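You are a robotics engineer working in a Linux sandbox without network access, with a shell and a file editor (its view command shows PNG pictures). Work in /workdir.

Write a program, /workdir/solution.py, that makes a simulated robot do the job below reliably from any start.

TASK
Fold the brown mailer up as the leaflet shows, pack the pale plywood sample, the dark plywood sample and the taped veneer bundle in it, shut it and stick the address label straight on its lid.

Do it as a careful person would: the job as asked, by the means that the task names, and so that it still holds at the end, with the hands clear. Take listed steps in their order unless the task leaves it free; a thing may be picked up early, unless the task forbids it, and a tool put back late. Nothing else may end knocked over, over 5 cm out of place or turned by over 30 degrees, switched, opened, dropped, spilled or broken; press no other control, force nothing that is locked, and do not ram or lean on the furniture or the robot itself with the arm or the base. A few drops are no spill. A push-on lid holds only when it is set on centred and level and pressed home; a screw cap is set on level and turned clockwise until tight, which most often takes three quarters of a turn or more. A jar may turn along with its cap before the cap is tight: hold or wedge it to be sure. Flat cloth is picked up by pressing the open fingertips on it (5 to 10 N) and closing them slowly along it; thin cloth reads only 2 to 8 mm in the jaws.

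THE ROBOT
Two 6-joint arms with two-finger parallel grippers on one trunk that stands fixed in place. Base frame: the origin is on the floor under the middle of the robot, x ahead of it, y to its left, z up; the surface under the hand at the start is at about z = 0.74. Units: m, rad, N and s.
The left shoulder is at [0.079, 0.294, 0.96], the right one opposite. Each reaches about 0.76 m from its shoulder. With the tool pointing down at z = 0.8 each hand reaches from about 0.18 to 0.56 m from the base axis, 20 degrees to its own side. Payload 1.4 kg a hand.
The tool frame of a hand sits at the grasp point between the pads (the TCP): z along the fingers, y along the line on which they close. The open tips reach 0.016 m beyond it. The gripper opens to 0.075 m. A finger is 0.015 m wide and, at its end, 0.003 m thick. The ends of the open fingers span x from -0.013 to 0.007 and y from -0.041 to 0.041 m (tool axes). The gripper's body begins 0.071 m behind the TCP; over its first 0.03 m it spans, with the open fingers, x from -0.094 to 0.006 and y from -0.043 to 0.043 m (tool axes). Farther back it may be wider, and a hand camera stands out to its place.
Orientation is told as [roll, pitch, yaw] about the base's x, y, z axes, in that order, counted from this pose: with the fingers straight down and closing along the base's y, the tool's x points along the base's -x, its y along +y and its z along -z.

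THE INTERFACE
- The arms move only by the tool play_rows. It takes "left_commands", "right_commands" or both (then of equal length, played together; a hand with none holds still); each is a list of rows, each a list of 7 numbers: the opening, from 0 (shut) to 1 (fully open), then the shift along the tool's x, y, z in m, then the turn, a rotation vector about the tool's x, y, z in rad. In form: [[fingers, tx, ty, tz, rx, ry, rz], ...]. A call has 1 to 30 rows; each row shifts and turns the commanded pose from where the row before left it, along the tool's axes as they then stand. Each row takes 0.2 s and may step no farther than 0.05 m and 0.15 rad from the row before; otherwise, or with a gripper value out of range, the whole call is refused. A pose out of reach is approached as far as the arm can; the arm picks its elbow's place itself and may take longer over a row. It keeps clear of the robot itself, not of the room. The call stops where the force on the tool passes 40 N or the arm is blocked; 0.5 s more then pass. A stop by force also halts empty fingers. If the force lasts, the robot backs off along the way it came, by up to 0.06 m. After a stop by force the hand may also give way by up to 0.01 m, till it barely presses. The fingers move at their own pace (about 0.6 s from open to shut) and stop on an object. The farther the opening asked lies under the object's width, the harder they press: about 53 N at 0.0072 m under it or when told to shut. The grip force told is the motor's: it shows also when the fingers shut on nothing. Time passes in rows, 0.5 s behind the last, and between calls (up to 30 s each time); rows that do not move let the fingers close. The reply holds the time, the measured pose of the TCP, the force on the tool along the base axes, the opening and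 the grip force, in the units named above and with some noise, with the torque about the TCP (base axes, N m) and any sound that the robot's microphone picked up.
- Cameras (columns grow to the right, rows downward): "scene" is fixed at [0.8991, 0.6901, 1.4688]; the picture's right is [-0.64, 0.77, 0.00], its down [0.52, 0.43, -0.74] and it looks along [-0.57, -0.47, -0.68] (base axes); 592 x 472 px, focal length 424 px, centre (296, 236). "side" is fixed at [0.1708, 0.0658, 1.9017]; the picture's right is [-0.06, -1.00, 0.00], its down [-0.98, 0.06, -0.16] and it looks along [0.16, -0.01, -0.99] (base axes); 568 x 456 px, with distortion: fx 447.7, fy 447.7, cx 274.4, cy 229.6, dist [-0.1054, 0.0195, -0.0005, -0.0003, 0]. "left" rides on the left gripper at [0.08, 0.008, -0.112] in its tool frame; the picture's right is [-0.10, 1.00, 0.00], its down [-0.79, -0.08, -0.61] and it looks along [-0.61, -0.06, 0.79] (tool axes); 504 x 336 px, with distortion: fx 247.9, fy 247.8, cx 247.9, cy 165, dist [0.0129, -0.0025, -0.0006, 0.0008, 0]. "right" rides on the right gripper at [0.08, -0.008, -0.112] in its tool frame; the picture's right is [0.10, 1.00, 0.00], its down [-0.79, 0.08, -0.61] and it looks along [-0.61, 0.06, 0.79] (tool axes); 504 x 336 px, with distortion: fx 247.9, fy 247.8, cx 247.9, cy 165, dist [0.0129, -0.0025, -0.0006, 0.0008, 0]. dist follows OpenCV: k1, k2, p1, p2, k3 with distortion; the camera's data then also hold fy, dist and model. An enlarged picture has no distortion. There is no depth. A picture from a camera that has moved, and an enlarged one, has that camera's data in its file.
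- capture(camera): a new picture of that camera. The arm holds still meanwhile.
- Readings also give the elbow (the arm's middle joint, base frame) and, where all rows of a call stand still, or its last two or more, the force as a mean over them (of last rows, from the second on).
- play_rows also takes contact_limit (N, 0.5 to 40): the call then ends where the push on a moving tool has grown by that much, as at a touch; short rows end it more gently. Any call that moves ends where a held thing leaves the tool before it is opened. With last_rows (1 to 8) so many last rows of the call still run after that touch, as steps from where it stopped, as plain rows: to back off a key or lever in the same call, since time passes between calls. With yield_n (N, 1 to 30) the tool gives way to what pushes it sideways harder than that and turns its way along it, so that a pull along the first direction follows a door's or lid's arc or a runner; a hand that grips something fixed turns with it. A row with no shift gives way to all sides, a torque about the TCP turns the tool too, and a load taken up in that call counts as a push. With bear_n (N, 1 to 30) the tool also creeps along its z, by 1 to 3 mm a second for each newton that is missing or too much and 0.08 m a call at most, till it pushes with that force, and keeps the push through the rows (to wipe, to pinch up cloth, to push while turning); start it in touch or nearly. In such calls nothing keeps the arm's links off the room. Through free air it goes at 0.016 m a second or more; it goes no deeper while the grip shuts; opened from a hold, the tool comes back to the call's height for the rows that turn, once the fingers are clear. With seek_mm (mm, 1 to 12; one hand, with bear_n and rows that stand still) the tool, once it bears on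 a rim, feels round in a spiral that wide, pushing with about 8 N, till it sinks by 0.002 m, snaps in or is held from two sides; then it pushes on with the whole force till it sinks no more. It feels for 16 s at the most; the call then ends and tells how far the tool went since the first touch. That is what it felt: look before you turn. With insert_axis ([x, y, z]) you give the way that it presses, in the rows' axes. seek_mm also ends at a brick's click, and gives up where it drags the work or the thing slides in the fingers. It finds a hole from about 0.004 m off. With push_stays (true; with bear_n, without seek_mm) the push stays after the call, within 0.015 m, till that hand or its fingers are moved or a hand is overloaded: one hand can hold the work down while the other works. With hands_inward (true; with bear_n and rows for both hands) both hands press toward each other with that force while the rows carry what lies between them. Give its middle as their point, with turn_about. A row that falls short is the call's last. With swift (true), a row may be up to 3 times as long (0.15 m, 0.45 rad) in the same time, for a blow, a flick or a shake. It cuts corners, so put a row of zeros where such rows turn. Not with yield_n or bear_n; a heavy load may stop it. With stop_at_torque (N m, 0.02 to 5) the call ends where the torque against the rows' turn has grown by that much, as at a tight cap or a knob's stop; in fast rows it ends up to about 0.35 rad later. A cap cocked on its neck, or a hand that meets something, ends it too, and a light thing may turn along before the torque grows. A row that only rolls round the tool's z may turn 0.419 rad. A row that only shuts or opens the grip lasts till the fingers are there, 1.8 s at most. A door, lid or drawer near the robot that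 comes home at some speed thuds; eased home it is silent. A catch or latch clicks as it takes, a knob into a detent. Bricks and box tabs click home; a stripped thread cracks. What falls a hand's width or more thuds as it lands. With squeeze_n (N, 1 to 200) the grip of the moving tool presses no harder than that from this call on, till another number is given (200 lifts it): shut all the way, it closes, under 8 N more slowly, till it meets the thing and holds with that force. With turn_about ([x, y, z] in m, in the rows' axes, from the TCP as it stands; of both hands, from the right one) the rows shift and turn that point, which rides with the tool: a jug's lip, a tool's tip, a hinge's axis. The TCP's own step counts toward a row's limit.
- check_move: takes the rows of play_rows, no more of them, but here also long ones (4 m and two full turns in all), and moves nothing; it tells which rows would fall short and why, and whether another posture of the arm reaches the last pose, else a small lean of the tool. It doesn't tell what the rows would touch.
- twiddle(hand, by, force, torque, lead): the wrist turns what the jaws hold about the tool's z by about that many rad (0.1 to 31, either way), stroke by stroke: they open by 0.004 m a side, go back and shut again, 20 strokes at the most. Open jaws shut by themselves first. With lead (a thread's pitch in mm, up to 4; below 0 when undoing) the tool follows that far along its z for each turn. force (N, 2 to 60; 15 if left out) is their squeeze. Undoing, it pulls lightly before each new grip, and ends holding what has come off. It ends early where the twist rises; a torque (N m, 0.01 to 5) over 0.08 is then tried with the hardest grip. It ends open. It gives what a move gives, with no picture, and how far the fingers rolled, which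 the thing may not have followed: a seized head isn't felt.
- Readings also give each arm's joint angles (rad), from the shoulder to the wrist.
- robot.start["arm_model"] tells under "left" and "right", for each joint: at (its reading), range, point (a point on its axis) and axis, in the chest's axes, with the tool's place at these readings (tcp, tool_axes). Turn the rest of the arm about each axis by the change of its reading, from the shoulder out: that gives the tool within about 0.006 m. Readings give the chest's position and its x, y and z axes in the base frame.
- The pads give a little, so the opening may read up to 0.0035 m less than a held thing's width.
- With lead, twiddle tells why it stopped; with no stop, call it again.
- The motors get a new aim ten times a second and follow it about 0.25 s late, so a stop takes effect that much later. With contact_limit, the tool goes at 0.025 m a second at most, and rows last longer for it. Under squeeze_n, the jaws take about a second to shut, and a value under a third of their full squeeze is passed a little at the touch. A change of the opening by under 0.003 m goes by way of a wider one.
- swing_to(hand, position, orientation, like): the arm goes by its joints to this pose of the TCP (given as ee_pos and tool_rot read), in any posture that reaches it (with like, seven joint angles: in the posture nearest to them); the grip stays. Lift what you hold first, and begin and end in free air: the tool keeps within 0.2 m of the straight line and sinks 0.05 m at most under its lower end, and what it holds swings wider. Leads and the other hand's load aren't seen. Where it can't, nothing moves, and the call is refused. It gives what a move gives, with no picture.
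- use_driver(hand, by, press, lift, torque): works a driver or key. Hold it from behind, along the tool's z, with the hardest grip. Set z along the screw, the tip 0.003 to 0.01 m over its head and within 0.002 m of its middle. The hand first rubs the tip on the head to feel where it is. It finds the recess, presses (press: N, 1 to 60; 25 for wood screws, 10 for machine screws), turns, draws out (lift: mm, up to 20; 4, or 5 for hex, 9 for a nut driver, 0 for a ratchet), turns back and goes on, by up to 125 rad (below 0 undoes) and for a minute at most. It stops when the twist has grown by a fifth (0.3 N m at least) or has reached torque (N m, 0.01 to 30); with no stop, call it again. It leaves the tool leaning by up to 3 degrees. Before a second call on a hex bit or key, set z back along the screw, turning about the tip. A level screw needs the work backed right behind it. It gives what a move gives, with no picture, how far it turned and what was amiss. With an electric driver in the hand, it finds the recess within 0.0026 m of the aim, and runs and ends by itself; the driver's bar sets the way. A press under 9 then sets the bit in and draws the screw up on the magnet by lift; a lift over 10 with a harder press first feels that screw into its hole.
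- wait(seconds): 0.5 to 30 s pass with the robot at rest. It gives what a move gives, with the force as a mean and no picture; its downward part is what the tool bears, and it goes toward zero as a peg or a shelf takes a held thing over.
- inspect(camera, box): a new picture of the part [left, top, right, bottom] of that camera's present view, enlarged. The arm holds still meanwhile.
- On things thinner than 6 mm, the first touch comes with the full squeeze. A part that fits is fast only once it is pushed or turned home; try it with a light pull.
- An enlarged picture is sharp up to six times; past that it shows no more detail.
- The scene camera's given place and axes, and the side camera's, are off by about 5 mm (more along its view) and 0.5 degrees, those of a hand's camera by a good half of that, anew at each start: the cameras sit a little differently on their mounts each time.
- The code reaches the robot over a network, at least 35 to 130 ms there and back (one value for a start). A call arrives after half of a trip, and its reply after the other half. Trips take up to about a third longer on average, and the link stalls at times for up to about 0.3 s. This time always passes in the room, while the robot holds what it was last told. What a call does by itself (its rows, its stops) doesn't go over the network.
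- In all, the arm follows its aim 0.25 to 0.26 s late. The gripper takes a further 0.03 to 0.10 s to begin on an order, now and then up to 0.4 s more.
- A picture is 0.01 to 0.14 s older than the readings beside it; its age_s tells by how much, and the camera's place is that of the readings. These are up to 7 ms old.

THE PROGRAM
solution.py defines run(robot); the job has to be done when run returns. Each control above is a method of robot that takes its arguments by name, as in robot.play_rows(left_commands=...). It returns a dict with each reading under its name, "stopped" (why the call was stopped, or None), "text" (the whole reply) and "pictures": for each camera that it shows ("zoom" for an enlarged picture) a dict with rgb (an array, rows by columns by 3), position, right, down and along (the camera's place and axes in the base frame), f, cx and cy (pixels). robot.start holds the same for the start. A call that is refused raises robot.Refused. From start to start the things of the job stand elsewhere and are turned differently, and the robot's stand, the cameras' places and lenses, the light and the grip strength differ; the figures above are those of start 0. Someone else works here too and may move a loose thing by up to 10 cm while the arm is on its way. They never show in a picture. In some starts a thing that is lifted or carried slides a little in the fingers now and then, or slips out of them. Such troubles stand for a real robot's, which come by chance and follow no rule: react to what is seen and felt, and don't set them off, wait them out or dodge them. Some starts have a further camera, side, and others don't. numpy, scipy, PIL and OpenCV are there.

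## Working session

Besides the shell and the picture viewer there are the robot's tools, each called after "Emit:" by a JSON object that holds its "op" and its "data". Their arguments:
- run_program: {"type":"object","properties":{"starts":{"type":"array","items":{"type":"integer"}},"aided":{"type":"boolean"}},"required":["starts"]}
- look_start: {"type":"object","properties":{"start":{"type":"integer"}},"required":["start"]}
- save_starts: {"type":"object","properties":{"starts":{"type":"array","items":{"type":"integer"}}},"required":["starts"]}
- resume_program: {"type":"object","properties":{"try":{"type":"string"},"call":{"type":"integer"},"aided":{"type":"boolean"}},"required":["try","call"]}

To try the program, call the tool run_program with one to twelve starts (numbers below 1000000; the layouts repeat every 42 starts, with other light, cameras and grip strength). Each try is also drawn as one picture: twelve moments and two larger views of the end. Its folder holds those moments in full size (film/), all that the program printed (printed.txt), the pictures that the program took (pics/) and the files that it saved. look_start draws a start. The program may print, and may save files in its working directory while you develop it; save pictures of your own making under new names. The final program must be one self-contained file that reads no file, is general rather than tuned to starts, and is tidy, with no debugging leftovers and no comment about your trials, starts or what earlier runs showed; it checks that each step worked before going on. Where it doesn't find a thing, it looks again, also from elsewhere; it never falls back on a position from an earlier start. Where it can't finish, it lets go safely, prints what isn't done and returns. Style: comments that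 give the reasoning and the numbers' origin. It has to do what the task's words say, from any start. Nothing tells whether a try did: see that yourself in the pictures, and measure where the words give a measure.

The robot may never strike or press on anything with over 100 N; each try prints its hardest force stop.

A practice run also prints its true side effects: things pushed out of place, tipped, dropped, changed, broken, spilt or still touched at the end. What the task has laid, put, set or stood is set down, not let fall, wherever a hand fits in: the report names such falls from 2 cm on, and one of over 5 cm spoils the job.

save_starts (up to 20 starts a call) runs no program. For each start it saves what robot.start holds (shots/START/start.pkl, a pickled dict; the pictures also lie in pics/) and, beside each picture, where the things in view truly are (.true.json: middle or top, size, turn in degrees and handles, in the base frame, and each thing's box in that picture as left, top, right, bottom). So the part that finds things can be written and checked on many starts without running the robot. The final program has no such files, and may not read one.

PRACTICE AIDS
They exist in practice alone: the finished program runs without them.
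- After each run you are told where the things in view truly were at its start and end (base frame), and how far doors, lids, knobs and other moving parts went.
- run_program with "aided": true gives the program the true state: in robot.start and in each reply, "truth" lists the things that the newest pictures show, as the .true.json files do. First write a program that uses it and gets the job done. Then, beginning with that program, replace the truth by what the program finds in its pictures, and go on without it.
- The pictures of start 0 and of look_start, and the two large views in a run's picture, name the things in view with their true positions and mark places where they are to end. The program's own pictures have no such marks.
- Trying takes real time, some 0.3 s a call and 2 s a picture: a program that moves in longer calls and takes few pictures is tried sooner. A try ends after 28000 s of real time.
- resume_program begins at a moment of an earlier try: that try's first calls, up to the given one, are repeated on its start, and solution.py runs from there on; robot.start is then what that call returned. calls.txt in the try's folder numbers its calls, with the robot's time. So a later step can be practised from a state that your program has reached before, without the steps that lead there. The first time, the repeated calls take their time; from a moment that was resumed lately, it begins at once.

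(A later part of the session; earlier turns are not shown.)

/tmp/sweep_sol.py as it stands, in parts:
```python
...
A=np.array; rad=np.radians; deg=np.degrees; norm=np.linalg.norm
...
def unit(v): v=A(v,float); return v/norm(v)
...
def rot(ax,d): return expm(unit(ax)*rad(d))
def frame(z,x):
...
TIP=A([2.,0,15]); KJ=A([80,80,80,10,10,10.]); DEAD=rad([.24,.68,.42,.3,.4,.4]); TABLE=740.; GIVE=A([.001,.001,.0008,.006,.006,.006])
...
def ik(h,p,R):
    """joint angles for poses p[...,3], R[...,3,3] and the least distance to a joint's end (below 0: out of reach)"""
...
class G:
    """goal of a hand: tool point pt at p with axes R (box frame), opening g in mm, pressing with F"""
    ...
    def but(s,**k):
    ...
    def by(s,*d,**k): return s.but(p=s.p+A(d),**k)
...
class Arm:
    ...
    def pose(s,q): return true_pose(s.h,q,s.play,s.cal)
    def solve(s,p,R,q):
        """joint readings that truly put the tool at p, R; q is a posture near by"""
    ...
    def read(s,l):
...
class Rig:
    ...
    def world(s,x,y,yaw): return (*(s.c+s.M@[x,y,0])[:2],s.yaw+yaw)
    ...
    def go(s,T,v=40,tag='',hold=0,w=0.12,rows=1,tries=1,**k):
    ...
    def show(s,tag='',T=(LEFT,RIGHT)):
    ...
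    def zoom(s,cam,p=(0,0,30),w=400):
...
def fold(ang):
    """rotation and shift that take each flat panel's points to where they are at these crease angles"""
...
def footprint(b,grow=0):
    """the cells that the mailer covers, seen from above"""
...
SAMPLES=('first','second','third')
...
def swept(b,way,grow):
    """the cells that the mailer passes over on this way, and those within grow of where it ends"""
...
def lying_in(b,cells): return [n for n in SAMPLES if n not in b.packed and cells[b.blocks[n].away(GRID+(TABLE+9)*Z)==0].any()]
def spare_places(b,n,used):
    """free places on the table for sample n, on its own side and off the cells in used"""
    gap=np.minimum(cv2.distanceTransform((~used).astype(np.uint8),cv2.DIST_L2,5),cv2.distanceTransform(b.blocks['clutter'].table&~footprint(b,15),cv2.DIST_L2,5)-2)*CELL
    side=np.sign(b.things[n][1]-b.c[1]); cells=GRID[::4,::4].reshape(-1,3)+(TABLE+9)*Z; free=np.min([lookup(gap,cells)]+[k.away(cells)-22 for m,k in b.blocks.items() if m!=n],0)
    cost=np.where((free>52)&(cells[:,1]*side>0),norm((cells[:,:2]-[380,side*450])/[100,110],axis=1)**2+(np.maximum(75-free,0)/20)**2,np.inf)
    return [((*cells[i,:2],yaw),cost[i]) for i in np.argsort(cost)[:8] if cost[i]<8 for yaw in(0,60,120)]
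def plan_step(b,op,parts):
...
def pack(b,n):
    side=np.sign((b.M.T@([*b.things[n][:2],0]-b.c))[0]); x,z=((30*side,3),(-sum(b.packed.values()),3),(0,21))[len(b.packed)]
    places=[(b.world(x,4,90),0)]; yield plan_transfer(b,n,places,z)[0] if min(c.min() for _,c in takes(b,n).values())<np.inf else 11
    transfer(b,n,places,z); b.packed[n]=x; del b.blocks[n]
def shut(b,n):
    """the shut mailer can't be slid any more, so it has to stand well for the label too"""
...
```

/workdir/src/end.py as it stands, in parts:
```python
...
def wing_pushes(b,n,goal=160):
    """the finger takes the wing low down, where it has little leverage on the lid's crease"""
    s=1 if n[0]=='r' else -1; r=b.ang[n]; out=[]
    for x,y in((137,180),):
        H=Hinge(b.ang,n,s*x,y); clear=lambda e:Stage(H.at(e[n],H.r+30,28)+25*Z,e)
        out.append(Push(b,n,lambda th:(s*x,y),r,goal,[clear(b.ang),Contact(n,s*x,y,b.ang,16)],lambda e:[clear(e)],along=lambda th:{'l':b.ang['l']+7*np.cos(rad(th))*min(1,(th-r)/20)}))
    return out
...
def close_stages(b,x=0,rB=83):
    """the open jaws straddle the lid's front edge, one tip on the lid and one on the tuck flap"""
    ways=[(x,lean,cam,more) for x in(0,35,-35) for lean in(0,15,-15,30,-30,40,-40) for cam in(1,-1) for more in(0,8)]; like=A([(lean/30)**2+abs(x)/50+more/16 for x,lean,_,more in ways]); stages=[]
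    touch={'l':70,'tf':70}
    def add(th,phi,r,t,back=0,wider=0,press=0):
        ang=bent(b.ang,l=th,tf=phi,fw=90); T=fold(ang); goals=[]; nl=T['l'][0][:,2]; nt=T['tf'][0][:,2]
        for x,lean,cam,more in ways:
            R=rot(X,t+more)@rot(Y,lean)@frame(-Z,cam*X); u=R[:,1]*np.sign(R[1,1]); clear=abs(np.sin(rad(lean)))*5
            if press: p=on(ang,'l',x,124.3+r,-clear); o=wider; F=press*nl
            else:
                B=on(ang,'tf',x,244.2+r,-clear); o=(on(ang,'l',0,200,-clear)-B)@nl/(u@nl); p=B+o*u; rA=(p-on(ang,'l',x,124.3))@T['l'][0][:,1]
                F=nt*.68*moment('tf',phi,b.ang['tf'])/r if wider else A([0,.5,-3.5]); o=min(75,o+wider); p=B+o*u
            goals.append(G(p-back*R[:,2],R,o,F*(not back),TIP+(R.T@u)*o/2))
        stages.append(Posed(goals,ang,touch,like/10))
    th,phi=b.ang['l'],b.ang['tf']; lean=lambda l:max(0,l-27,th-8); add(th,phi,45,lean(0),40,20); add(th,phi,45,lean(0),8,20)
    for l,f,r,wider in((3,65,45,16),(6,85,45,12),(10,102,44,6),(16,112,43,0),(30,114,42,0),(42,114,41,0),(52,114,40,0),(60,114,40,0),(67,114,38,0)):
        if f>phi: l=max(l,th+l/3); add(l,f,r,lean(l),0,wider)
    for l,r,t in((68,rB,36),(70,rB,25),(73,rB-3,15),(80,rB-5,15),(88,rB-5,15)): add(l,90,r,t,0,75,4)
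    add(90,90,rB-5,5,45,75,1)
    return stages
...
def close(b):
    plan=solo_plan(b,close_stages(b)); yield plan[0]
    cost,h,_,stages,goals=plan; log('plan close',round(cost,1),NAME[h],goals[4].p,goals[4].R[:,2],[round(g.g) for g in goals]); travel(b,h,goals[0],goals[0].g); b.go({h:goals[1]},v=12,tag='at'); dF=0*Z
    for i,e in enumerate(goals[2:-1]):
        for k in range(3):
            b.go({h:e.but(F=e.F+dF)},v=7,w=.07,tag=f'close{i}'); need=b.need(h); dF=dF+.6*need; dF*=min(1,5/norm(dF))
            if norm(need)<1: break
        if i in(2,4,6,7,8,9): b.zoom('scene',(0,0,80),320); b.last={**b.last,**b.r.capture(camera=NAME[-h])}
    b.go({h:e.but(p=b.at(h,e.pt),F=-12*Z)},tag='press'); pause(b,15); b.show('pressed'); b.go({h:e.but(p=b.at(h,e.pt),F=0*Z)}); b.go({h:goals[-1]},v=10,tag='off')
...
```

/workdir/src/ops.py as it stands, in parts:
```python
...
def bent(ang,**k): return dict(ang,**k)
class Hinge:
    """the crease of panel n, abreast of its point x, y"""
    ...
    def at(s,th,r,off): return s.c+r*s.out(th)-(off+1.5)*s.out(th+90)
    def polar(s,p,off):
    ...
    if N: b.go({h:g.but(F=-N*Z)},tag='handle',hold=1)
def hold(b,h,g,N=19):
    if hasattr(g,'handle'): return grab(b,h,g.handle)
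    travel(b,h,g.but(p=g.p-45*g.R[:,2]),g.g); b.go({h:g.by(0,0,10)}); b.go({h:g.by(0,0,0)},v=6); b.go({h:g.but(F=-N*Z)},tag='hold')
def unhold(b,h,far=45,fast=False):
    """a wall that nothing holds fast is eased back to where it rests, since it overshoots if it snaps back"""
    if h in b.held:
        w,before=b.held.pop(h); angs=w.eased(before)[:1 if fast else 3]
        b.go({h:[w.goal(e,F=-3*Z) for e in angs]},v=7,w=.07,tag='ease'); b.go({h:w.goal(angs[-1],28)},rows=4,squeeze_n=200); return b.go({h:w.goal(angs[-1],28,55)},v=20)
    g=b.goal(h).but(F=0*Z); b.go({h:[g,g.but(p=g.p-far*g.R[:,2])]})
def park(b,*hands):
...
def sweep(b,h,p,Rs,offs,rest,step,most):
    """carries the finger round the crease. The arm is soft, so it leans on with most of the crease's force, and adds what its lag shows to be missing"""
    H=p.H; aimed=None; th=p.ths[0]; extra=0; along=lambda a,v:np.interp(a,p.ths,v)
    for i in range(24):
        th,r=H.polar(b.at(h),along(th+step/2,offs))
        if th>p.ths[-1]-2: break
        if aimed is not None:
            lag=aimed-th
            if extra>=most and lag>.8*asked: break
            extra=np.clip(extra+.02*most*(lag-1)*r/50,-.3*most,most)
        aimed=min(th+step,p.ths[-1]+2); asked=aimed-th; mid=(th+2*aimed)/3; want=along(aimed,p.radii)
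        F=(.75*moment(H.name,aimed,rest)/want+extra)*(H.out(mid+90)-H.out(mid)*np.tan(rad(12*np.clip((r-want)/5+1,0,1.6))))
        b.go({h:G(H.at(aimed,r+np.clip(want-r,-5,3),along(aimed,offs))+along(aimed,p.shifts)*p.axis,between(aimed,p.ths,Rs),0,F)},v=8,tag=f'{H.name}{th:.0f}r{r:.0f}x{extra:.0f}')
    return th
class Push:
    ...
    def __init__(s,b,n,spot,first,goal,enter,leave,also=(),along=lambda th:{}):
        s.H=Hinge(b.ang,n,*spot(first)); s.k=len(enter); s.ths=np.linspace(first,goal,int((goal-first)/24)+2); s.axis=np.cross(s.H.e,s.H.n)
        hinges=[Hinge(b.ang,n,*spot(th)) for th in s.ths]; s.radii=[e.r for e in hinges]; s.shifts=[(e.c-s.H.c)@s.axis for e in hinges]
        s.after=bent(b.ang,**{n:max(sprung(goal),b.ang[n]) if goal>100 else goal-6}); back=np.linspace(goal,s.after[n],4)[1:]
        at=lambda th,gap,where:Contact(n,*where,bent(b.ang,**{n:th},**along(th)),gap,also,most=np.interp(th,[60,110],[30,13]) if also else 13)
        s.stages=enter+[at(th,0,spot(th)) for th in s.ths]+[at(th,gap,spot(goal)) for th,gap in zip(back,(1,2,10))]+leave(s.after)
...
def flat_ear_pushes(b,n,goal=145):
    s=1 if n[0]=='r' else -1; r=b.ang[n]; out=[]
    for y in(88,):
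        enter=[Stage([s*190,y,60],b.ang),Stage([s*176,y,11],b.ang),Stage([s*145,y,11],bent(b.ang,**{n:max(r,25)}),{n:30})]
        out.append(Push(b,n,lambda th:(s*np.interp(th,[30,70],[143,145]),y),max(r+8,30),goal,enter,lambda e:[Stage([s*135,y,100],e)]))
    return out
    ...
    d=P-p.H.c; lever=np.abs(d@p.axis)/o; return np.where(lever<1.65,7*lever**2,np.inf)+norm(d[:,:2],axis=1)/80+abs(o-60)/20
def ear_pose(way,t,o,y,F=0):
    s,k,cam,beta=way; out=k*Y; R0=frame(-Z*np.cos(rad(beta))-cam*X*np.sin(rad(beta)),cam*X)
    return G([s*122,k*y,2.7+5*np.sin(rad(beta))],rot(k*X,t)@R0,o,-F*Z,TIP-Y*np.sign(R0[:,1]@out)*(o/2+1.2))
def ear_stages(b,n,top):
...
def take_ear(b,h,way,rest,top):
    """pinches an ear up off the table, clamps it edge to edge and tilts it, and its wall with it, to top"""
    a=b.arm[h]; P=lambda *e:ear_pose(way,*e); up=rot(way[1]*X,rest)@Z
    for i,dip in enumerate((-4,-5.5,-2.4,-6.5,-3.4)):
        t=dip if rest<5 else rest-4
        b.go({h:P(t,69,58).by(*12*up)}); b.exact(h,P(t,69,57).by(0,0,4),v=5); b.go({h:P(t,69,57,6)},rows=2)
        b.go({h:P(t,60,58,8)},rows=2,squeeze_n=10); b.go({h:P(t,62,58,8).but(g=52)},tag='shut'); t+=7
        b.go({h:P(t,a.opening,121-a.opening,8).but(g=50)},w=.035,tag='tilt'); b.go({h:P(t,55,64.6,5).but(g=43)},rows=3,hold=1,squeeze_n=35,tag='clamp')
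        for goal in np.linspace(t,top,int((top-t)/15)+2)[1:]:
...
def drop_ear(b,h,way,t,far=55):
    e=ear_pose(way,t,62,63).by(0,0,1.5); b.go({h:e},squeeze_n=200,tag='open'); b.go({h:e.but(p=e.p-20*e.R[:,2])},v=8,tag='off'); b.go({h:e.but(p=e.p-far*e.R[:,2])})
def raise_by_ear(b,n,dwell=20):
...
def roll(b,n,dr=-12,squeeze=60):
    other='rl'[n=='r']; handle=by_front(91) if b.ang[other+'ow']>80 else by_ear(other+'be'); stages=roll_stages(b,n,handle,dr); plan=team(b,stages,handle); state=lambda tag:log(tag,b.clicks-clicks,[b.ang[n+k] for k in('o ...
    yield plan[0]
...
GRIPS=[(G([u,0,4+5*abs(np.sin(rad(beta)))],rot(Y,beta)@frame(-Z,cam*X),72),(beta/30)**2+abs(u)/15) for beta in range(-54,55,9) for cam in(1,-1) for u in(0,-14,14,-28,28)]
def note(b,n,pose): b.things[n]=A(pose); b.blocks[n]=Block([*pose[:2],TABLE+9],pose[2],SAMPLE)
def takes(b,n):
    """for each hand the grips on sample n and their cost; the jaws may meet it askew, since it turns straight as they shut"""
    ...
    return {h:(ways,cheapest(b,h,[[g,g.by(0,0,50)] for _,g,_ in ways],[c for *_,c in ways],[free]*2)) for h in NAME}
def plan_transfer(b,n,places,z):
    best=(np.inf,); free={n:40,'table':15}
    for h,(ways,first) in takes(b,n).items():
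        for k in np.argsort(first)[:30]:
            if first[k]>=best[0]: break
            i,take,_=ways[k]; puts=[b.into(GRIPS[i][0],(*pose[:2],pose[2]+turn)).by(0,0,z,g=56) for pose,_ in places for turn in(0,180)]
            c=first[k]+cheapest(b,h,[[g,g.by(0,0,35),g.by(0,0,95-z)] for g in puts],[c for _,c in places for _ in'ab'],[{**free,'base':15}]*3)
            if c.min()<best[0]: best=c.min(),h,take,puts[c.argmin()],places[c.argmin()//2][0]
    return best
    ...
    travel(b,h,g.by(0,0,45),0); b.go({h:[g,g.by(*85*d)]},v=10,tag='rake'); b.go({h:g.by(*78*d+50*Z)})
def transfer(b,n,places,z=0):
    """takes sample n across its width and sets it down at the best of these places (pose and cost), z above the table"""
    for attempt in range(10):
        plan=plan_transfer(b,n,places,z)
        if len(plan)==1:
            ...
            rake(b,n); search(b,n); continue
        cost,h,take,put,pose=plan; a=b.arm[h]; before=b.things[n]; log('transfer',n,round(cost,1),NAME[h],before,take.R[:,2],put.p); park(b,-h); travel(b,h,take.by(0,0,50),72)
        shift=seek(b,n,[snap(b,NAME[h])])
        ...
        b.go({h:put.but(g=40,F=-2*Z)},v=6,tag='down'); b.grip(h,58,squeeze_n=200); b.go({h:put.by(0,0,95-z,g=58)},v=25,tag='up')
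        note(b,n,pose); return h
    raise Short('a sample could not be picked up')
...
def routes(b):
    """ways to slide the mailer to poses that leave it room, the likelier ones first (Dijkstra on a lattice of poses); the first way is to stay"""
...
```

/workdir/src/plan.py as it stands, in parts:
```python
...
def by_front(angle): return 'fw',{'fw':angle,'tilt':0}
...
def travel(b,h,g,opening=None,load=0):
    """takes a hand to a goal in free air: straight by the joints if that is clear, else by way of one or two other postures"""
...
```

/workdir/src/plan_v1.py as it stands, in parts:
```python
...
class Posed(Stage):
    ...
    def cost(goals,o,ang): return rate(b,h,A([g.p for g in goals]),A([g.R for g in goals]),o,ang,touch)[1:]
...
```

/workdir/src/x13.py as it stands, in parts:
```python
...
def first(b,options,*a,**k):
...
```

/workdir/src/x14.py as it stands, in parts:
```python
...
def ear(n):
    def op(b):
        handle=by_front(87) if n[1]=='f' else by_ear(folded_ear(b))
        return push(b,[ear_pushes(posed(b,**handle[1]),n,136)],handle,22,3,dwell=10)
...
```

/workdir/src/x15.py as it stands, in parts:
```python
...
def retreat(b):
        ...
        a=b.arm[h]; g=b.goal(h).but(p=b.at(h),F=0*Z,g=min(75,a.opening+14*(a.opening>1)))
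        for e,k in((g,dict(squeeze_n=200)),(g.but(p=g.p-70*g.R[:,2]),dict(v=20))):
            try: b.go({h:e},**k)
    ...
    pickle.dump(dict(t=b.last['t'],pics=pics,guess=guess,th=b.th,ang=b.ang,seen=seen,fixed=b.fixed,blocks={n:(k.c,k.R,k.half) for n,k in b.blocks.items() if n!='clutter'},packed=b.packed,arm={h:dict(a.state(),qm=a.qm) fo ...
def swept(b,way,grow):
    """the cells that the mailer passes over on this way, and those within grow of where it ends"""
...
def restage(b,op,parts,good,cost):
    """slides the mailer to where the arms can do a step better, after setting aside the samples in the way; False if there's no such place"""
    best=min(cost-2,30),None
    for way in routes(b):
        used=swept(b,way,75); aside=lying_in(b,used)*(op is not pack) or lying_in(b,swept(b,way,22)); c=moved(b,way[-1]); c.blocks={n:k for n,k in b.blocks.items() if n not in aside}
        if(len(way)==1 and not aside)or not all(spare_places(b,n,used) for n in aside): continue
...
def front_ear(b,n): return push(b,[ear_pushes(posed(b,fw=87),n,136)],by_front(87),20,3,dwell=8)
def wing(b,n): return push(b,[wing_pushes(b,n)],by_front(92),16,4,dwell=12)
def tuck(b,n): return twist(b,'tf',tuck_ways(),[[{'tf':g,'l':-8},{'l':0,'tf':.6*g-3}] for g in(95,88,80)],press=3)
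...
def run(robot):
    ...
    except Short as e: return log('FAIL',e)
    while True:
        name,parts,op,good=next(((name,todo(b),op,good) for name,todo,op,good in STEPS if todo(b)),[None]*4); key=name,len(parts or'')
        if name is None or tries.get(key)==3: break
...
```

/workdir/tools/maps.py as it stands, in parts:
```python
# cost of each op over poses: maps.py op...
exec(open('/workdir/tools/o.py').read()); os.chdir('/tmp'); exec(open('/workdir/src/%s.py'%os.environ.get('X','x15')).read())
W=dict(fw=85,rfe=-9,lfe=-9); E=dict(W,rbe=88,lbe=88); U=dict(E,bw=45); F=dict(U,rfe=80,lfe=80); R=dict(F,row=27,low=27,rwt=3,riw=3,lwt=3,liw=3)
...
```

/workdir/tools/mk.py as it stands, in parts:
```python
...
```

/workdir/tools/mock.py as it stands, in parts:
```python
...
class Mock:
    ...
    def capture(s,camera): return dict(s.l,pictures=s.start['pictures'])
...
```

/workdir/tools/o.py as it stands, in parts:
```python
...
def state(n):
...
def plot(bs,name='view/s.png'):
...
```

```bash
cd /workdir; export OMP_NUM_THREADS=1; cp src/ops.py src/ops_v8.py; cp src/end.py src/end_v3.py; cp src/x15.py src/x16.py; python3 - <<'E'
import re
def sub(f,*pairs):
    s=open(f).read()
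    for a,b in pairs:
        assert s.count(a)==1,(f,a,s.count(a)); s=s.replace(a,b)
    open(f,'w').write(s)
sub('src/ops.py',
("th,r=H.polar(b.at(h),along(th+step/2,offs))","th,r=H.polar(b.at(h)-shift(th if aimed is None else aimed),along(th+step/2,offs))"),
("along=lambda a,v:np.interp(a,p.ths,v)\n","along=lambda a,v:np.interp(a,p.ths,v); shift=lambda a:A([along(a,v) for v in p.shifts.T])\n"),
("+along(aimed,p.shifts)*p.axis,","+shift(aimed),"),
("hinges=[Hinge(b.ang,n,*spot(th)) for th in s.ths]; s.radii=[e.r for e in hinges]; s.shifts=[(e.c-s.H.c)@s.axis for e in hinges]","hinges=[Hinge(bent(b.ang,**along(th)),n,*spot(th)) for th in s.ths]; s.radii=[e.r for e in hinges]; s.shifts=A([e.c-s.H.c for e in hinges])"),
("def ear_pose(way,t,o,y,F=0):\n    s,k,cam,beta=way; out=k*Y; R0=frame(-Z*np.cos(rad(beta))-cam*X*np.sin(rad(beta)),cam*X)\n    return G([s*122,k*y,2.7+5*np.sin(rad(beta))],rot(k*X,t)@R0,o,-F*Z,TIP-Y*np.sign(R0[:,1]@out)*(o/2+1.2))",
 "def ear_pose(way,t,o,y,F=0,bend=0):\n    s,k,cam,beta=way; out=k*Y; R0=frame(-Z*np.cos(rad(beta))-cam*X*np.sin(rad(beta)),cam*X); Q=rot(rot(k*X,t)@Y,-s*bend); crease=A([s*100,k*y,1.5])\n    return G(crease+Q@[s*22,0,1.2+5*np.sin(rad(beta))],Q@rot(k*X,t)@R0,o,-F*Z,TIP-Y*np.sign(R0[:,1]@out)*(o/2+1.2))"),
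("for i,dip in enumerate((-4,-5.5,-2.4,-6.5,-3.4)):","for i,dip in enumerate((-3.6,-2.5,-4.1,-3)):"),
("e=ear_pose(way,t,62,63).by(0,0,1.5); b.go({h:e},squeeze_n=200,tag='open'); b.go({h:e.but(p=e.p-20*e.R[:,2])},v=8,tag='off')",
 "if b.arm[h].opening>49: b.go({h:ear_pose(way,t,55,64.6,0,13).but(g=43).by(0,0,1.5)},w=.07,tag='bend')\n    e=ear_pose(way,t,62,63,0,13*(b.arm[h].opening>49)).by(0,0,1.5); b.go({h:e},squeeze_n=200,tag='open'); b.go({h:e.but(p=e.p-20*e.R[:,2])},v=8,tag='off')"),
("handle=by_front(91) if","handle=by_front(87) if"),
)
sub('src/end.py',
("along=lambda th:{'l':b.ang['l']+7*np.cos(rad(th))*min(1,(th-r)/20)}))","along=lambda th:drawn(np.cos(rad(th))*min(1,(th-r)/20))))"),
("s=1 if n[0]=='r' else -1; r=b.ang[n]; out=[]\n","s=1 if n[0]=='r' else -1; r=b.ang[n]; out=[]; drawn=lambda u:{'l':b.ang['l']+(11 if u>0 else 7)*u,'bw':b.ang['bw']+max(0,u)*(91-b.ang['bw'])/2}\n"),
("ang=bent(b.ang,l=th,tf=phi,fw=90); T=fold(ang)","ang=bent(b.ang,l=th,tf=phi,fw=90,bw=np.interp(th-b.ang['l'],[0,25],[b.ang['bw'],89])); T=fold(ang)"),
("(60,114,40,0),(67,114,38,0)):","(60,114,40,0),(67,114,38,0),(72,112,34,0)):"),
("for l,r,t in((68,rB,36),(70,rB,25),(73,rB-3,15),(80,rB-5,15),(88,rB-5,15)):","for l,r,t in((73,rB+2,40),(75,rB,27),(77,rB-3,15),(82,rB-5,15),(89,rB-5,15)):"),
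("if i in(2,4,6,7,8,9): b.zoom('scene',(0,0,80),320); b.last={**b.last,**b.r.capture(camera=NAME[-h])}","if i>7 and i%2: b.zoom('scene',(0,0,80),320); b.show('  now',[h])"),
)
sub('src/x16.py',
("by_front(92),16,4,dwell=12","by_front(88),16,4,dwell=12"),
("    best=min(cost-2,30),None\n    for way in routes(b):\n","    best=min(cost-2,30),None; began=time.process_time()\n    for way in routes(b):\n        if time.process_time()-began>(60 if best[1] is None and cost==np.inf else 20): break\n"),
("    while True:\n        name,parts","    while time.process_time()<420:\n        name,parts"),
)
E
cat tools/mock.py tools/sweep.sh | cut -c1-260; sed -n 12,64p tools/o.py | grep -n "^def " | cut -c1-150
```

```text
# smoke test of solution.py on an ideal robot: mock.py START
import os,sys,pickle,json,glob
s0=int(sys.argv[1]); os.makedirs(f'/tmp/m_start{s0}',exist_ok=True); os.chdir(f'/tmp/m_start{s0}'); exec(open(os.environ.get('SOL','/workdir/solution.py')).read())
class Mock:
    Refused=Exception
    def __init__(s):
        s.start=pickle.load(open(f'/workdir/shots/{s0%42}/start.pkl','rb')); s.t=0; s.n=0
        s.start['truth']=[t for f in glob.glob(f'/workdir/shots/{s0%42}/pics/*.true.json') for t in json.load(open(f))['things']]
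        if CMD:
            for h in NAME: s.start[NAME[h]+'_joint angles']=np.insert(CMD[h]['qc'],2,0)
            s.start['truth']=[]; ANG.update(CMD['ang'])
        s.pose={h:fk(h,np.delete(A(s.start[NAME[h]+'_joint angles']),2))[:2] for h in NAME}; s.l=dict(s.start,text='',stopped=None,truth=[]); s.l['text']='t: 0'
    def play_rows(s,**k):
        for h in NAME:
            p,R=s.pose[h]
            for r in k.get(NAME[h]+'_commands',[]): p=p+R@A(r[1:4])*1000; R=R@expm(r[4:]); s.l[NAME[h]+'_opening']=r[0]*.075
            s.pose[h]=p,R; s.l[NAME[h]+'_joint angles']=np.insert(ik(h,p,R)[0],2,0)
        s.t+=.5+.2*max(len(k.get(n+'_commands',[])) for n in NAME.values()); s.l['t']=round(s.t,1); return dict(s.l)
    def capture(s,camera): return dict(s.l,pictures=s.start['pictures'])
    def inspect(s,**k): return dict(s.l)
    def wait(s,seconds): return dict(s.l)
    def swing_to(s,**k): return dict(s.l)
Rig.need=lambda s,h:A([0,0,1e-6]); Rig.at=lambda s,h,pt=TIP:s.goal(h,pt).p
ANG={k:0 for k in(*PANELS,'tilt')}; ANG.update({a.split('=')[0]:float(a.split('=')[1]) for a in sys.argv[2:]}); _tr=Rig.truth
def _t(s): _tr(s); s.ang=dict(ANG)
Rig.truth=_t; _b=Rig.box
def _box(s):
    if not hasattr(s,'boxed'): _b(s); s.boxed=1
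Rig.box=_box
def after(name,f):
    old=globals()[name]
    def new(b,*a,**k):
        g=old(b,*a,**k); yield next(g); next(g,None); ANG.update(f(*a)); b.truth()
    globals()[name]=new
after('raise_flap',lambda n:{n+'ow':27}); after('raise_by_ear',lambda n,*a:{n:25}); after('erect',lambda n:{'bw':45}); after('twist',lambda n,*a:{n:50}); after('close',lambda:dict(l=90,tf=90))
after('roll',lambda n:dict({n+k:90 for k in('ow','wt','iw')},fw=90,bw=90))
_tk=take_ear
def take_ear(b,h,*a):
    try: _tk(b,h,*a)
    except Short as e:
        if str(e)!='ear slips': raise
_s=sweep
def sweep(b,h,p,*a,**k): r=_s(b,h,p,*a,**k); ANG[p.H.name]={'fw':85,'bw':66,'rlw':97,'llw':97}.get(p.H.name,85); b.truth(); return r
def look(b): b.truth(); log('ANG',b.last['t'],A([*b.c[:2],b.yaw]).round())
def survey(b):
    b.box(); b.joints({h:WATCH for h in NAME},75); T={n.split()[0]:A([t['centre'][0]*1000,t['centre'][1]*1000,t['yaw']]) for n,t in b.th.items() if 'sample' in n or 'bundle' in n or n=='address label'}
    for n,k in zip(SAMPLES,('pale','dark','taped')): note(b,n,T[k])
    note_label(b,T['address']); views=[View(p) for c,p in m.start['pictures'].items() if c in b.fixed]; st=m.start
    for v in views: mask_arms(v,{h:(np.delete(A(st[NAME[h]+'_joint angles']),2),75,0) for h in NAME})
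    known=footprint(b,25)|np.any([k.away(GRID*[1,1,0]+k.c*Z)<(55 if n=='feeder' else 30) for n,k in b.blocks.items()],0)|((GRID[...,0]<590)&(GRID[...,0]>200)&(np.abs(GRID[...,1]-40)<600)); b.blocks['clutter']=Clutter(views,known)
_rt=retreat
def retreat(b):
    if not os.path.exists('state.pkl'): pickle.dump({k:v for k,v in b.__dict__.items() if k not in('r','last','cams')},open('state.pkl','wb'))
    if os.environ.get('STOP','1')=='1': raise KeyboardInterrupt
    _rt(b)
if os.path.exists('state.pkl'): os.remove('state.pkl')
seek=lambda *a:0; snap=lambda *a:None; find_label=lambda v:(0,0); fit_label=lambda v,p:(B.things['label'],1)
_rk=rake
def rake(b,n): _rk(b,n); note(b,n,b.things[n]-[50,0,0])
_rd=Arm.read
def _r(s,l): _rd(s,l); s.opening=47 if abs(s.opening-40)<.1 else s.opening
Arm.read=_r; _i=Rig.__init__
def _init(s,r): global B; B=s; _i(s,r)
Rig.__init__=_init
m=Mock(); t0=time.time()
try: run(m)
except KeyboardInterrupt: log('FAIL',[l for l in open('log.txt') if l.startswith('STEP')][-1:])
print('start',s0,'time',round(m.t),'cpu',round(time.time()-t0)); print(''.join(l[:170].rstrip()+'\n' for l in open('log.txt') if l.startswith(tuple(os.environ.get('SHOW','FAIL,RETRY,END,plan,transfer,label').split(',')))))
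#!/bin/bash
# mock of many layouts in the background: sweep.sh JOBS layouts...
export OMP_NUM_THREADS=1 SOL=/tmp/sweep_sol.py SHOW=FAIL,RETRY,END; cp /workdir/solution.py $SOL; J=$1; shift; mkdir -p /tmp/sweep
printf "%s\n" "$@" | xargs -P $J -I{} sh -c 'nice -n 19 python3 /workdir/tools/mock.py {} > /tmp/sweep/{}.txt 2>&1'
8:def log(*a): VERB and print(*a)
10:def solo(b,pushes):
17:def amap(f,ang,xs=(480,400,320),ys=(100,0,-100),yaws=(-180,-150,-120,-105,-90)):
26:def counts(b,h,stages):
30:def why(b,h,stages,k):
33:def hold_near(s): return lambda P:norm((P-[-10*s,0,0])[:,:2]*[1,2],axis=1)/40+np.where(s*P[:,0]>15,np.inf,0)
34:def blame(b,h,stages,ks=None,label=lambda k:k):
44:def state(n):
46:def plot(bs,name='view/s.png'):
```

```bash
cd /workdir; export OMP_NUM_THREADS=1; cat > tools/sub.py <<'E'
def sub(f,*pairs):
    s=open(f).read()
    for a,b in pairs:
        assert s.count(a)==1,(f,a,s.count(a)); s=s.replace(a,b)
    open(f,'w').write(s)
E
python3 - <<'E'
exec(open('tools/sub.py').read())
sub('src/ops.py',
("def plan_transfer(b,n,places,z):","def plan_transfer(b,n,places):"),
(".by(0,0,z,g=56) for pose,_ in places for turn in(0,180)]",".by(0,0,z,g=56) for pose,z,_ in places for turn in(0,180)]"),
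("[[g,g.by(0,0,35),g.by(0,0,95-z)] for g in puts],[c for _,c in places for _ in'ab']","[[g,g.by(0,0,35),g.by(0,0,100-g.p[2])] for g in puts],[c for *_,c in places for _ in'ab']"),
("puts[c.argmin()],places[c.argmin()//2][0]","puts[c.argmin()],places[c.argmin()//2]"),
("def transfer(b,n,places,z=0):","def transfer(b,n,places):"),
("the best of these places (pose and cost), z above the table","the best of these places (pose, height above the table, cost)"),
("plan=plan_transfer(b,n,places,z)","plan=plan_transfer(b,n,places)"),
("cost,h,take,put,pose=plan;","cost,h,take,put,(pose,z,_)=plan;"),
("note(b,n,pose); return h","note(b,n,pose); return b.M.T@([*pose[:2],TABLE+z]-b.c)"),
)
sub('src/x16.py',
("[((*cells[i,:2],yaw),cost[i]) for","[((*cells[i,:2],yaw),0,cost[i]) for"),
("""    side=np.sign((b.M.T@([*b.things[n][:2],0]-b.c))[0]); x,z=((30*side,3),(-sum(b.packed.values()),3),(0,21))[len(b.packed)]
    places=[(b.world(x,4,90),0)]; yield plan_transfer(b,n,places,z)[0] if min(c.min() for _,c in takes(b,n).values())<np.inf else 11
    transfer(b,n,places,z); b.packed[n]=x; del b.blocks[n]
""","""    low=[np.sign(x) for x,_,z in b.packed.values() if z<10]; slots=[(30*s,3,0) for s in(1,-1) if s not in low]
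    if len(low)==len(b.packed): slots+=[(30*s,21,3) for s in low]+[(0,21,0)]*(len(low)==2)
    places=[(b.world(x,4,90),z,c) for x,z,c in slots]; cost=plan_transfer(b,n,places)[0]; awkward=cost>12 and min(c.min() for _,c in takes(b,n).values())>1; yield 11 if awkward else cost
    if awkward: return transfer(b,n,spare_places(b,n,footprint(b,90)))
    b.packed[n]=transfer(b,n,places); del b.blocks[n]
"""))
E
python3 tools/mk.py x16; timeout 560 tools/sweep.sh 2 4 6 18 19 23 31 33 11 25 26; for n in 4 6 18 19 23 31 33 11 25 26; do cat /tmp/sweep/$n.txt | tr '\n' ' ' | cut -c1-250; echo; done
```

```text
start 4 time 771 cpu 133 RETRY the arms find no way FAIL ['STEP pack the samples 770.9\n']  

start 6 time 642 cpu 61 RETRY the arms find no way FAIL ['STEP pack the samples 642.1\n']  

start 18 time 796 cpu 41 END None [1, 1, 1, 1, 1, 1, 1, 1, 1, 1, 1, 1, 1, 1, 1, 2, 1, 1, 1]  

start 19 time 854 cpu 81 END None [1, 1, 1, 1, 1, 1, 1, 1, 1, 1, 1, 1, 1, 1, 1, 2, 1, 1, 1]  

start 23 time 673 cpu 56 RETRY the arms find no way FAIL ['STEP pack the samples 673.1\n']  

start 31 time 758 cpu 92 RETRY the arms find no way FAIL ['STEP pack the samples 757.7\n']  

start 33 time 757 cpu 38 END None [1, 1, 1, 1, 1, 1, 1, 1, 1, 1, 1, 1, 1, 1, 1, 1, 1, 1, 1]  

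start 11 time 774 cpu 55 RETRY  -1 ik -3 leg 1 [30. 71. 21. 87. 76. 91.] FAIL ['STEP stick the label 739.3\n']  

start 25 time 238 cpu 10 RETRY the arms find no way FAIL ['STEP fold the back ears 238.0\n']  

start 26 time 335 cpu 88 RETRY the arms find no way FAIL ['STEP raise the back wall 334.7\n']  
```

```bash
cd /workdir; export OMP_NUM_THREADS=1; sed -n 19,64p tools/o.py | cut -c1-240 | grep -v "^$" | sed -n 12,46p; for n in 4 6 23 31; do echo "== $n"; tac /tmp/m_start$n/log.txt | awk '{print} /STEP pack/{c++} c==2{exit}' | tac | grep -E "^(STEP|ANG|cost|transfer)" | cut -c1-120; tac /tmp/m_start$n/log.txt | awk '{print} /STEP pack/{exit}' | grep -c there; done
```

```text
    for x in xs:
        o=''
        for a in yaws:
            for y in ys:
                b=Off((x,y,a),**ang); c,h=solo(b,f(b)); o+=f'{h}{min(c,99):<3.0f}' if c<np.inf else '.   '
            o+='| '
        print(x,o)
def counts(b,h,stages):
    o=[]
    for s in stages: p,l=s.place(POSES); o.append(int((rate(b,h,p,POSES,s.opening,s.ang,s.touch)[2]+l<np.inf).sum()))
    return o
def why(b,h,stages,k):
    for s in stages:
        e=s.goals[k]; R=b.M@e.R; q,m=ik(h,b.c+b.M@e.p-R@e.pt,R); B=balls(h,q,e.g); print('  ',e.p.round(),taz(e.R),e.g,deg(q).round(),round(deg(m)),room(b,B,s.ang,s.touch,1))
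def hold_near(s): return lambda P:norm((P-[-10*s,0,0])[:,:2]*[1,2],axis=1)/40+np.where(s*P[:,0]>15,np.inf,0)
def blame(b,h,stages,ks=None,label=lambda k:k):
    for k in ks or range(len(stages[0].goals)):
        o=[]
        for i,s in enumerate(stages):
            e=s.goals[k]; R=b.M@e.R; q,m=ik(h,b.c+b.M@e.p-R@e.pt,R); B=balls(h,q,e.g); bad={n:v for n,v in room(b,B,s.ang,s.touch,1).items() if v[0]<.3}
            lim=np.minimum(q-LIM[:,0],LIM[:,1]-q)
            if deg(m)<4: o.append(f'{i}:q{lim.argmin()+1}({deg(m):.0f})')
            elif bad: o.append(f'{i}:'+','.join(f'{n}{v[1]}({v[0]})' for n,v in bad.items()))
        print(label(k),' '.join(o[:5]) or 'OK')
BOX=dict(fw=90,bw=90,rfe=90,lfe=90,rbe=90,lbe=90,row=90,low=90,rwt=90,lwt=90,riw=90,liw=90)
def state(n):
    b=Off((400,0,-90)); b.__dict__.update(pickle.load(open(f'/tmp/m_start{n}/state.pkl','rb'))); return b
def plot(bs,name='view/s.png'):
    out=[]
    for b in bs:
        im=np.zeros(GRID.shape[:2]+(3,),np.uint8); c=b.blocks['clutter']; im[c.table>0]=(60,110,60); im[c.gap==0]=(0,0,200); im[footprint(b)]=(70,130,190)
        for n,k in b.blocks.items():
            if n!='clutter': im[k.away(GRID*[1,1,0]+k.c*Z)==0]=(255,255,255) if n=='label' else(40,40,40) if n=='feeder' else(150,220,240)
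        out.append(im[::-1,::-1])
    out+=[0*out[0]]*(-len(out)%4); cv2.imwrite(name,np.vstack([np.hstack(out[i:i+4]) for i in range(0,len(out),4)]))
== 4
STEP pack the samples 770.9
cost first inf
0
== 6
STEP pack the samples 642.1
cost third inf
0
== 23
STEP pack the samples 673.1
cost first inf
0
== 31
STEP pack the samples 757.7
cost third inf
0
```

```bash
cd /workdir; export OMP_NUM_THREADS=1; cat > /tmp/t.py <<'E'
exec(open('/workdir/tools/o.py').read())
src=open('src/x16.py').read(); exec(src[src.index('def swept'):src.index('def run')])
bs=[]
for n in(4,6,23,31):
    b=state(n); bs.append(b); print(n,b.c,b.yaw,b.packed,{k:v.round() for k,v in b.things.items()},{k:v for k,v in b.ang.items() if k in('l','tf','rlw')})
    for s in SAMPLES:
        if s not in b.packed: print('  ',s,[round(c.min(),1) for _,c in takes(b,s).values()],next(pack(b,s)))
    R=list(routes(b)); print('  routes',len(R),[(w[-1].round(),lying_in(b,swept(b,w,22))) for w in R[:3]])
plot(bs)
E
python3 /tmp/t.py; tail -5 /tmp/m_start23/log.txt | cut -c1-150
```

```text
4 [422.  89. 740.] -105.0 {'third': array([30.,  4.,  3.]), 'second': array([-30.,   4.,   3.])} {'first': array([ 249.,  470., -109.]), 'second': array([434., 117., -15.]), 'third': array([418.,  59., -15.]), 'label': array([ 515., -251.,  -56.])} {'l': 0, 'tf': 0, 'rlw': 97}
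   first [np.float64(0.0), np.float64(inf)] inf
  routes 71 [(array([ 422.,   89., -105.]), []), (array([ 422.,   29., -105.]), []), (array([422.,   9., -75.]), [])]
6 [410.  52. 740.] -101.0 {'first': array([30.,  4.,  3.]), 'second': array([-30.,   4.,   3.])} {'first': array([408.,  22., -11.]), 'second': array([420.,  81., -11.]), 'third': array([ 325., -322.,  160.]), 'label': array([ 508., -250.,  -90.])} {'l': 0, 'tf': 0, 'rlw': 97}
   third [np.float64(inf), np.float64(0.0)] inf
  routes 71 [(array([ 410.,   52., -101.]), []), (array([ 430.,   12., -107.]), []), (array([430.,  12., -77.]), [])]
23 [424.  69. 740.] -96.0 {'third': array([30.,  4.,  3.]), 'second': array([-30.,   4.,   3.])} {'first': array([318., 443.,  36.]), 'second': array([431.,  98.,  -6.]), 'third': array([425.,  39.,  -6.]), 'label': array([ 549., -256.,  -78.])} {'l': 0, 'tf': 0, 'rlw': 97}
   first [np.float64(0.0), np.float64(inf)] inf
  routes 71 [(array([424.,  69., -96.]), []), (array([ 424.,   29., -108.]), []), (array([424.,   9., -72.]), [])]
31 [409.  13. 740.] -96.0 {'first': array([30.,  4.,  3.]), 'second': array([-30.,   4.,   3.])} {'first': array([410., -17.,  -6.]), 'second': array([416.,  42.,  -6.]), 'third': array([ 237., -396.,  115.]), 'label': array([ 458., -350.,  -90.])} {'l': 0, 'tf': 0, 'rlw': 97}
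   third [np.float64(inf), np.float64(0.4)] inf
  routes 71 [(array([409.,  13., -96.]), []), (array([ 429.,   13., -108.]), []), (array([429.,  13., -72.]), [])]
  there [ 404. -111. -120.] [] inf
  there [424. 189. -60.] [] inf
  there [ 464.  209. -108.] [] inf
RETRY the arms find no way
FAIL ['STEP pack the samples 673.1\n']
```

```bash
cd /workdir; export OMP_NUM_THREADS=1; python3 - <<'E'
exec(open('tools/sub.py').read())
sub('src/ops.py',("for k in np.argsort(first)[:30]:","for k in sorted(first.reshape(len(GRIPS),-1).argmin(1)+np.arange(0,len(ways),len(ways)//len(GRIPS)),key=first.item):"))
E
sed -i 's/^    R=list(routes.*//; s/^plot(bs)//; s/print(n,b.c.*/print(n)/' /tmp/t.py; time python3 /tmp/t.py; tail -12 /tmp/m_start11/log.txt | cut -c1-170; for n in 25 26; do grep -E "^(STEP|ANG|cost|transfer|plan (haul|carry))" /tmp/m_start$n/log.txt | tail -9| cut -c1-120; grep -c there /tmp/m_start$n/log.txt; done
```

```text
4
   first [np.float64(0.0), np.float64(inf)] 3.3999999999999995
6
   third [np.float64(inf), np.float64(0.0)] 4.76970308025678
23
   first [np.float64(0.0), np.float64(inf)] 3.2721202506621676
31
   third [np.float64(inf), np.float64(0.4)] 10.876666666666669
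peel 752.8 R[322 70 89] d[0 0 0] F[0 0 0] 
up 754.5 R[328 52 125] d[0 0 0] F[0 0 0] 
LAB up [327.6  52.3 125. ] [314.8 107.4  75. ] 13 0 [0.066, 0.09, 0.0]
LAB over [ 21.5 -13.7 139.9] [314.8 107.4  75. ] 13 0 [0.066, 0.09, 0.0]
arc 761.5 R[20 -34 70] d[0 0 0] F[0 0 0] 
LAB arc [ 19.9 -33.8  70.1] [314.8 107.4  75. ] 13 0 [0.066, 0.09, 0.0]
hold 769.7 L[20 22 68] d[0 0 0] F[-1 0 0] o47 
LAB hold [ 19.9 -33.8  70.1] [314.8 107.4  75. ] 13 0 [0.066, 0.09, 0.0]
off 774.3 R[20 -72 73] d[0 0 0] F[0 0 0] o10 
LAB out [ 20.1 -72.2  73. ] [314.8 107.4  75. ] 13 0 [0.066, 0.09, 0.0]
RETRY  -1 ik -3 leg 1 [30. 71. 21. 87. 76. 91.]
FAIL ['STEP stick the label 739.3\n']
ANG 147.8 [ 326.  209. -123.]
STEP raise the front wall 147.8
cost fw 11.0
ANG 194.0 [ 326.  209. -123.]
STEP fold the back ears 194.0
cost rbe 1.3
ANG 238.0 [ 326.  209. -123.]
STEP fold the back ears 238.0
cost lbe inf
3
ANG 281.8 [ 349. -115.  -63.]
STEP fold the back ears 281.8
cost rbe inf
plan carry 0.0 1 [ 30.  -65.1  42.8] [ 0.   0.1 -1. ] [ 349. -115.  -63.] [ 349.   25. -111.]
ANG 297.1 [ 349.   25. -111.]
cost rbe 0.0
ANG 334.7 [ 349.   25. -111.]
STEP raise the back wall 334.7
cost lbe inf
33
real	0m1.823s
user	0m1.707s
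sys	0m0.108s
```

```bash
cd /workdir; export OMP_NUM_THREADS=1; python3 - <<'E'
exec(open('tools/sub.py').read())
sub('src/ops.py',("def hold(b,h,g,N=19):","def backed(b,h,g,far):\n    \"\"\"the goal g drawn back along the fingers, or more upward where the arm can't follow that\"\"\"\n    ways=[g.by(*far*unit(u*Z-(1-u)*g.R[:,2])) for u in(0,.5,1)]; R=b.M@g.R\n    return max(ways,key=lambda e:min(.05,b.arm[h].solve(b.c+b.M@e.p-R@e.pt,R,ik(h,b.c+b.M@e.p-R@e.pt,R)[0])[1]))\ndef hold(b,h,g,N=19):"),
("travel(b,h,g.but(p=g.p-45*g.R[:,2]),g.g)","travel(b,h,backed(b,h,g,45),g.g)"),("b.go({h:[g,g.but(p=g.p-far*g.R[:,2])]})","b.go({h:[g,backed(b,h,g,far)]})"))
sub('src/x16.py',("(g.but(p=g.p-70*g.R[:,2]),dict(v=20))","(backed(b,h,g,70),dict(v=20))"))
E
cat > /tmp/t.py <<'E'
exec(open('/workdir/tools/o.py').read())
src=open('src/x16.py').read(); exec(src[src.index('def swept'):src.index('def run')])
plot([state(25),state(26)])
E
python3 /tmp/t.py; grep there /tmp/m_start25/log.txt | tail -4; grep there /tmp/m_start26/log.txt | tail -22 | tr '\n' ' ' | sed 's/there//g; s/  */ /g'
```

```text
  there [266. 229. -39.] ['first', 'second'] inf
  there [ 326.  209. -123.] ['second'] 4.2
  there [ 346.  249. -135.] ['second'] inf
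 [ 349. 65. -123.] ['second'] inf [ 369. 85. -135.] ['second'] inf [329. -75. -75.] [] inf [329. -35. -87.] [] inf [ 329. 125. -123.] ['second'] inf [329. -55. -63.] [] inf [349. 225. -57.] ['first', 'second'] inf [ 329. 85. -135.] ['second'] inf [349. 165. -57.] ['first', 'second'] inf [369. 245. -45.] ['first', 'second'] inf [329. -75. -51.] [] inf [369. 185. -45.] ['first', 'second'] inf [ 329. 185. -129.] ['first', 'second'] inf [ 329. -135. -51.] [] inf [329. 85. -51.] ['second'] inf [329. 225. -69.] ['first', 'second'] inf [329. 25. -45.] ['second'] inf [329. 145. -45.] ['first', 'second'] inf [329. 205. -45.] ['first', 'second'] inf [ 329. 285. -111.] ['first', 'second'] inf [329. 285. -81.] ['first', 'second'] inf [ 329. 245. -135.] ['first', 'second'] inf 
```

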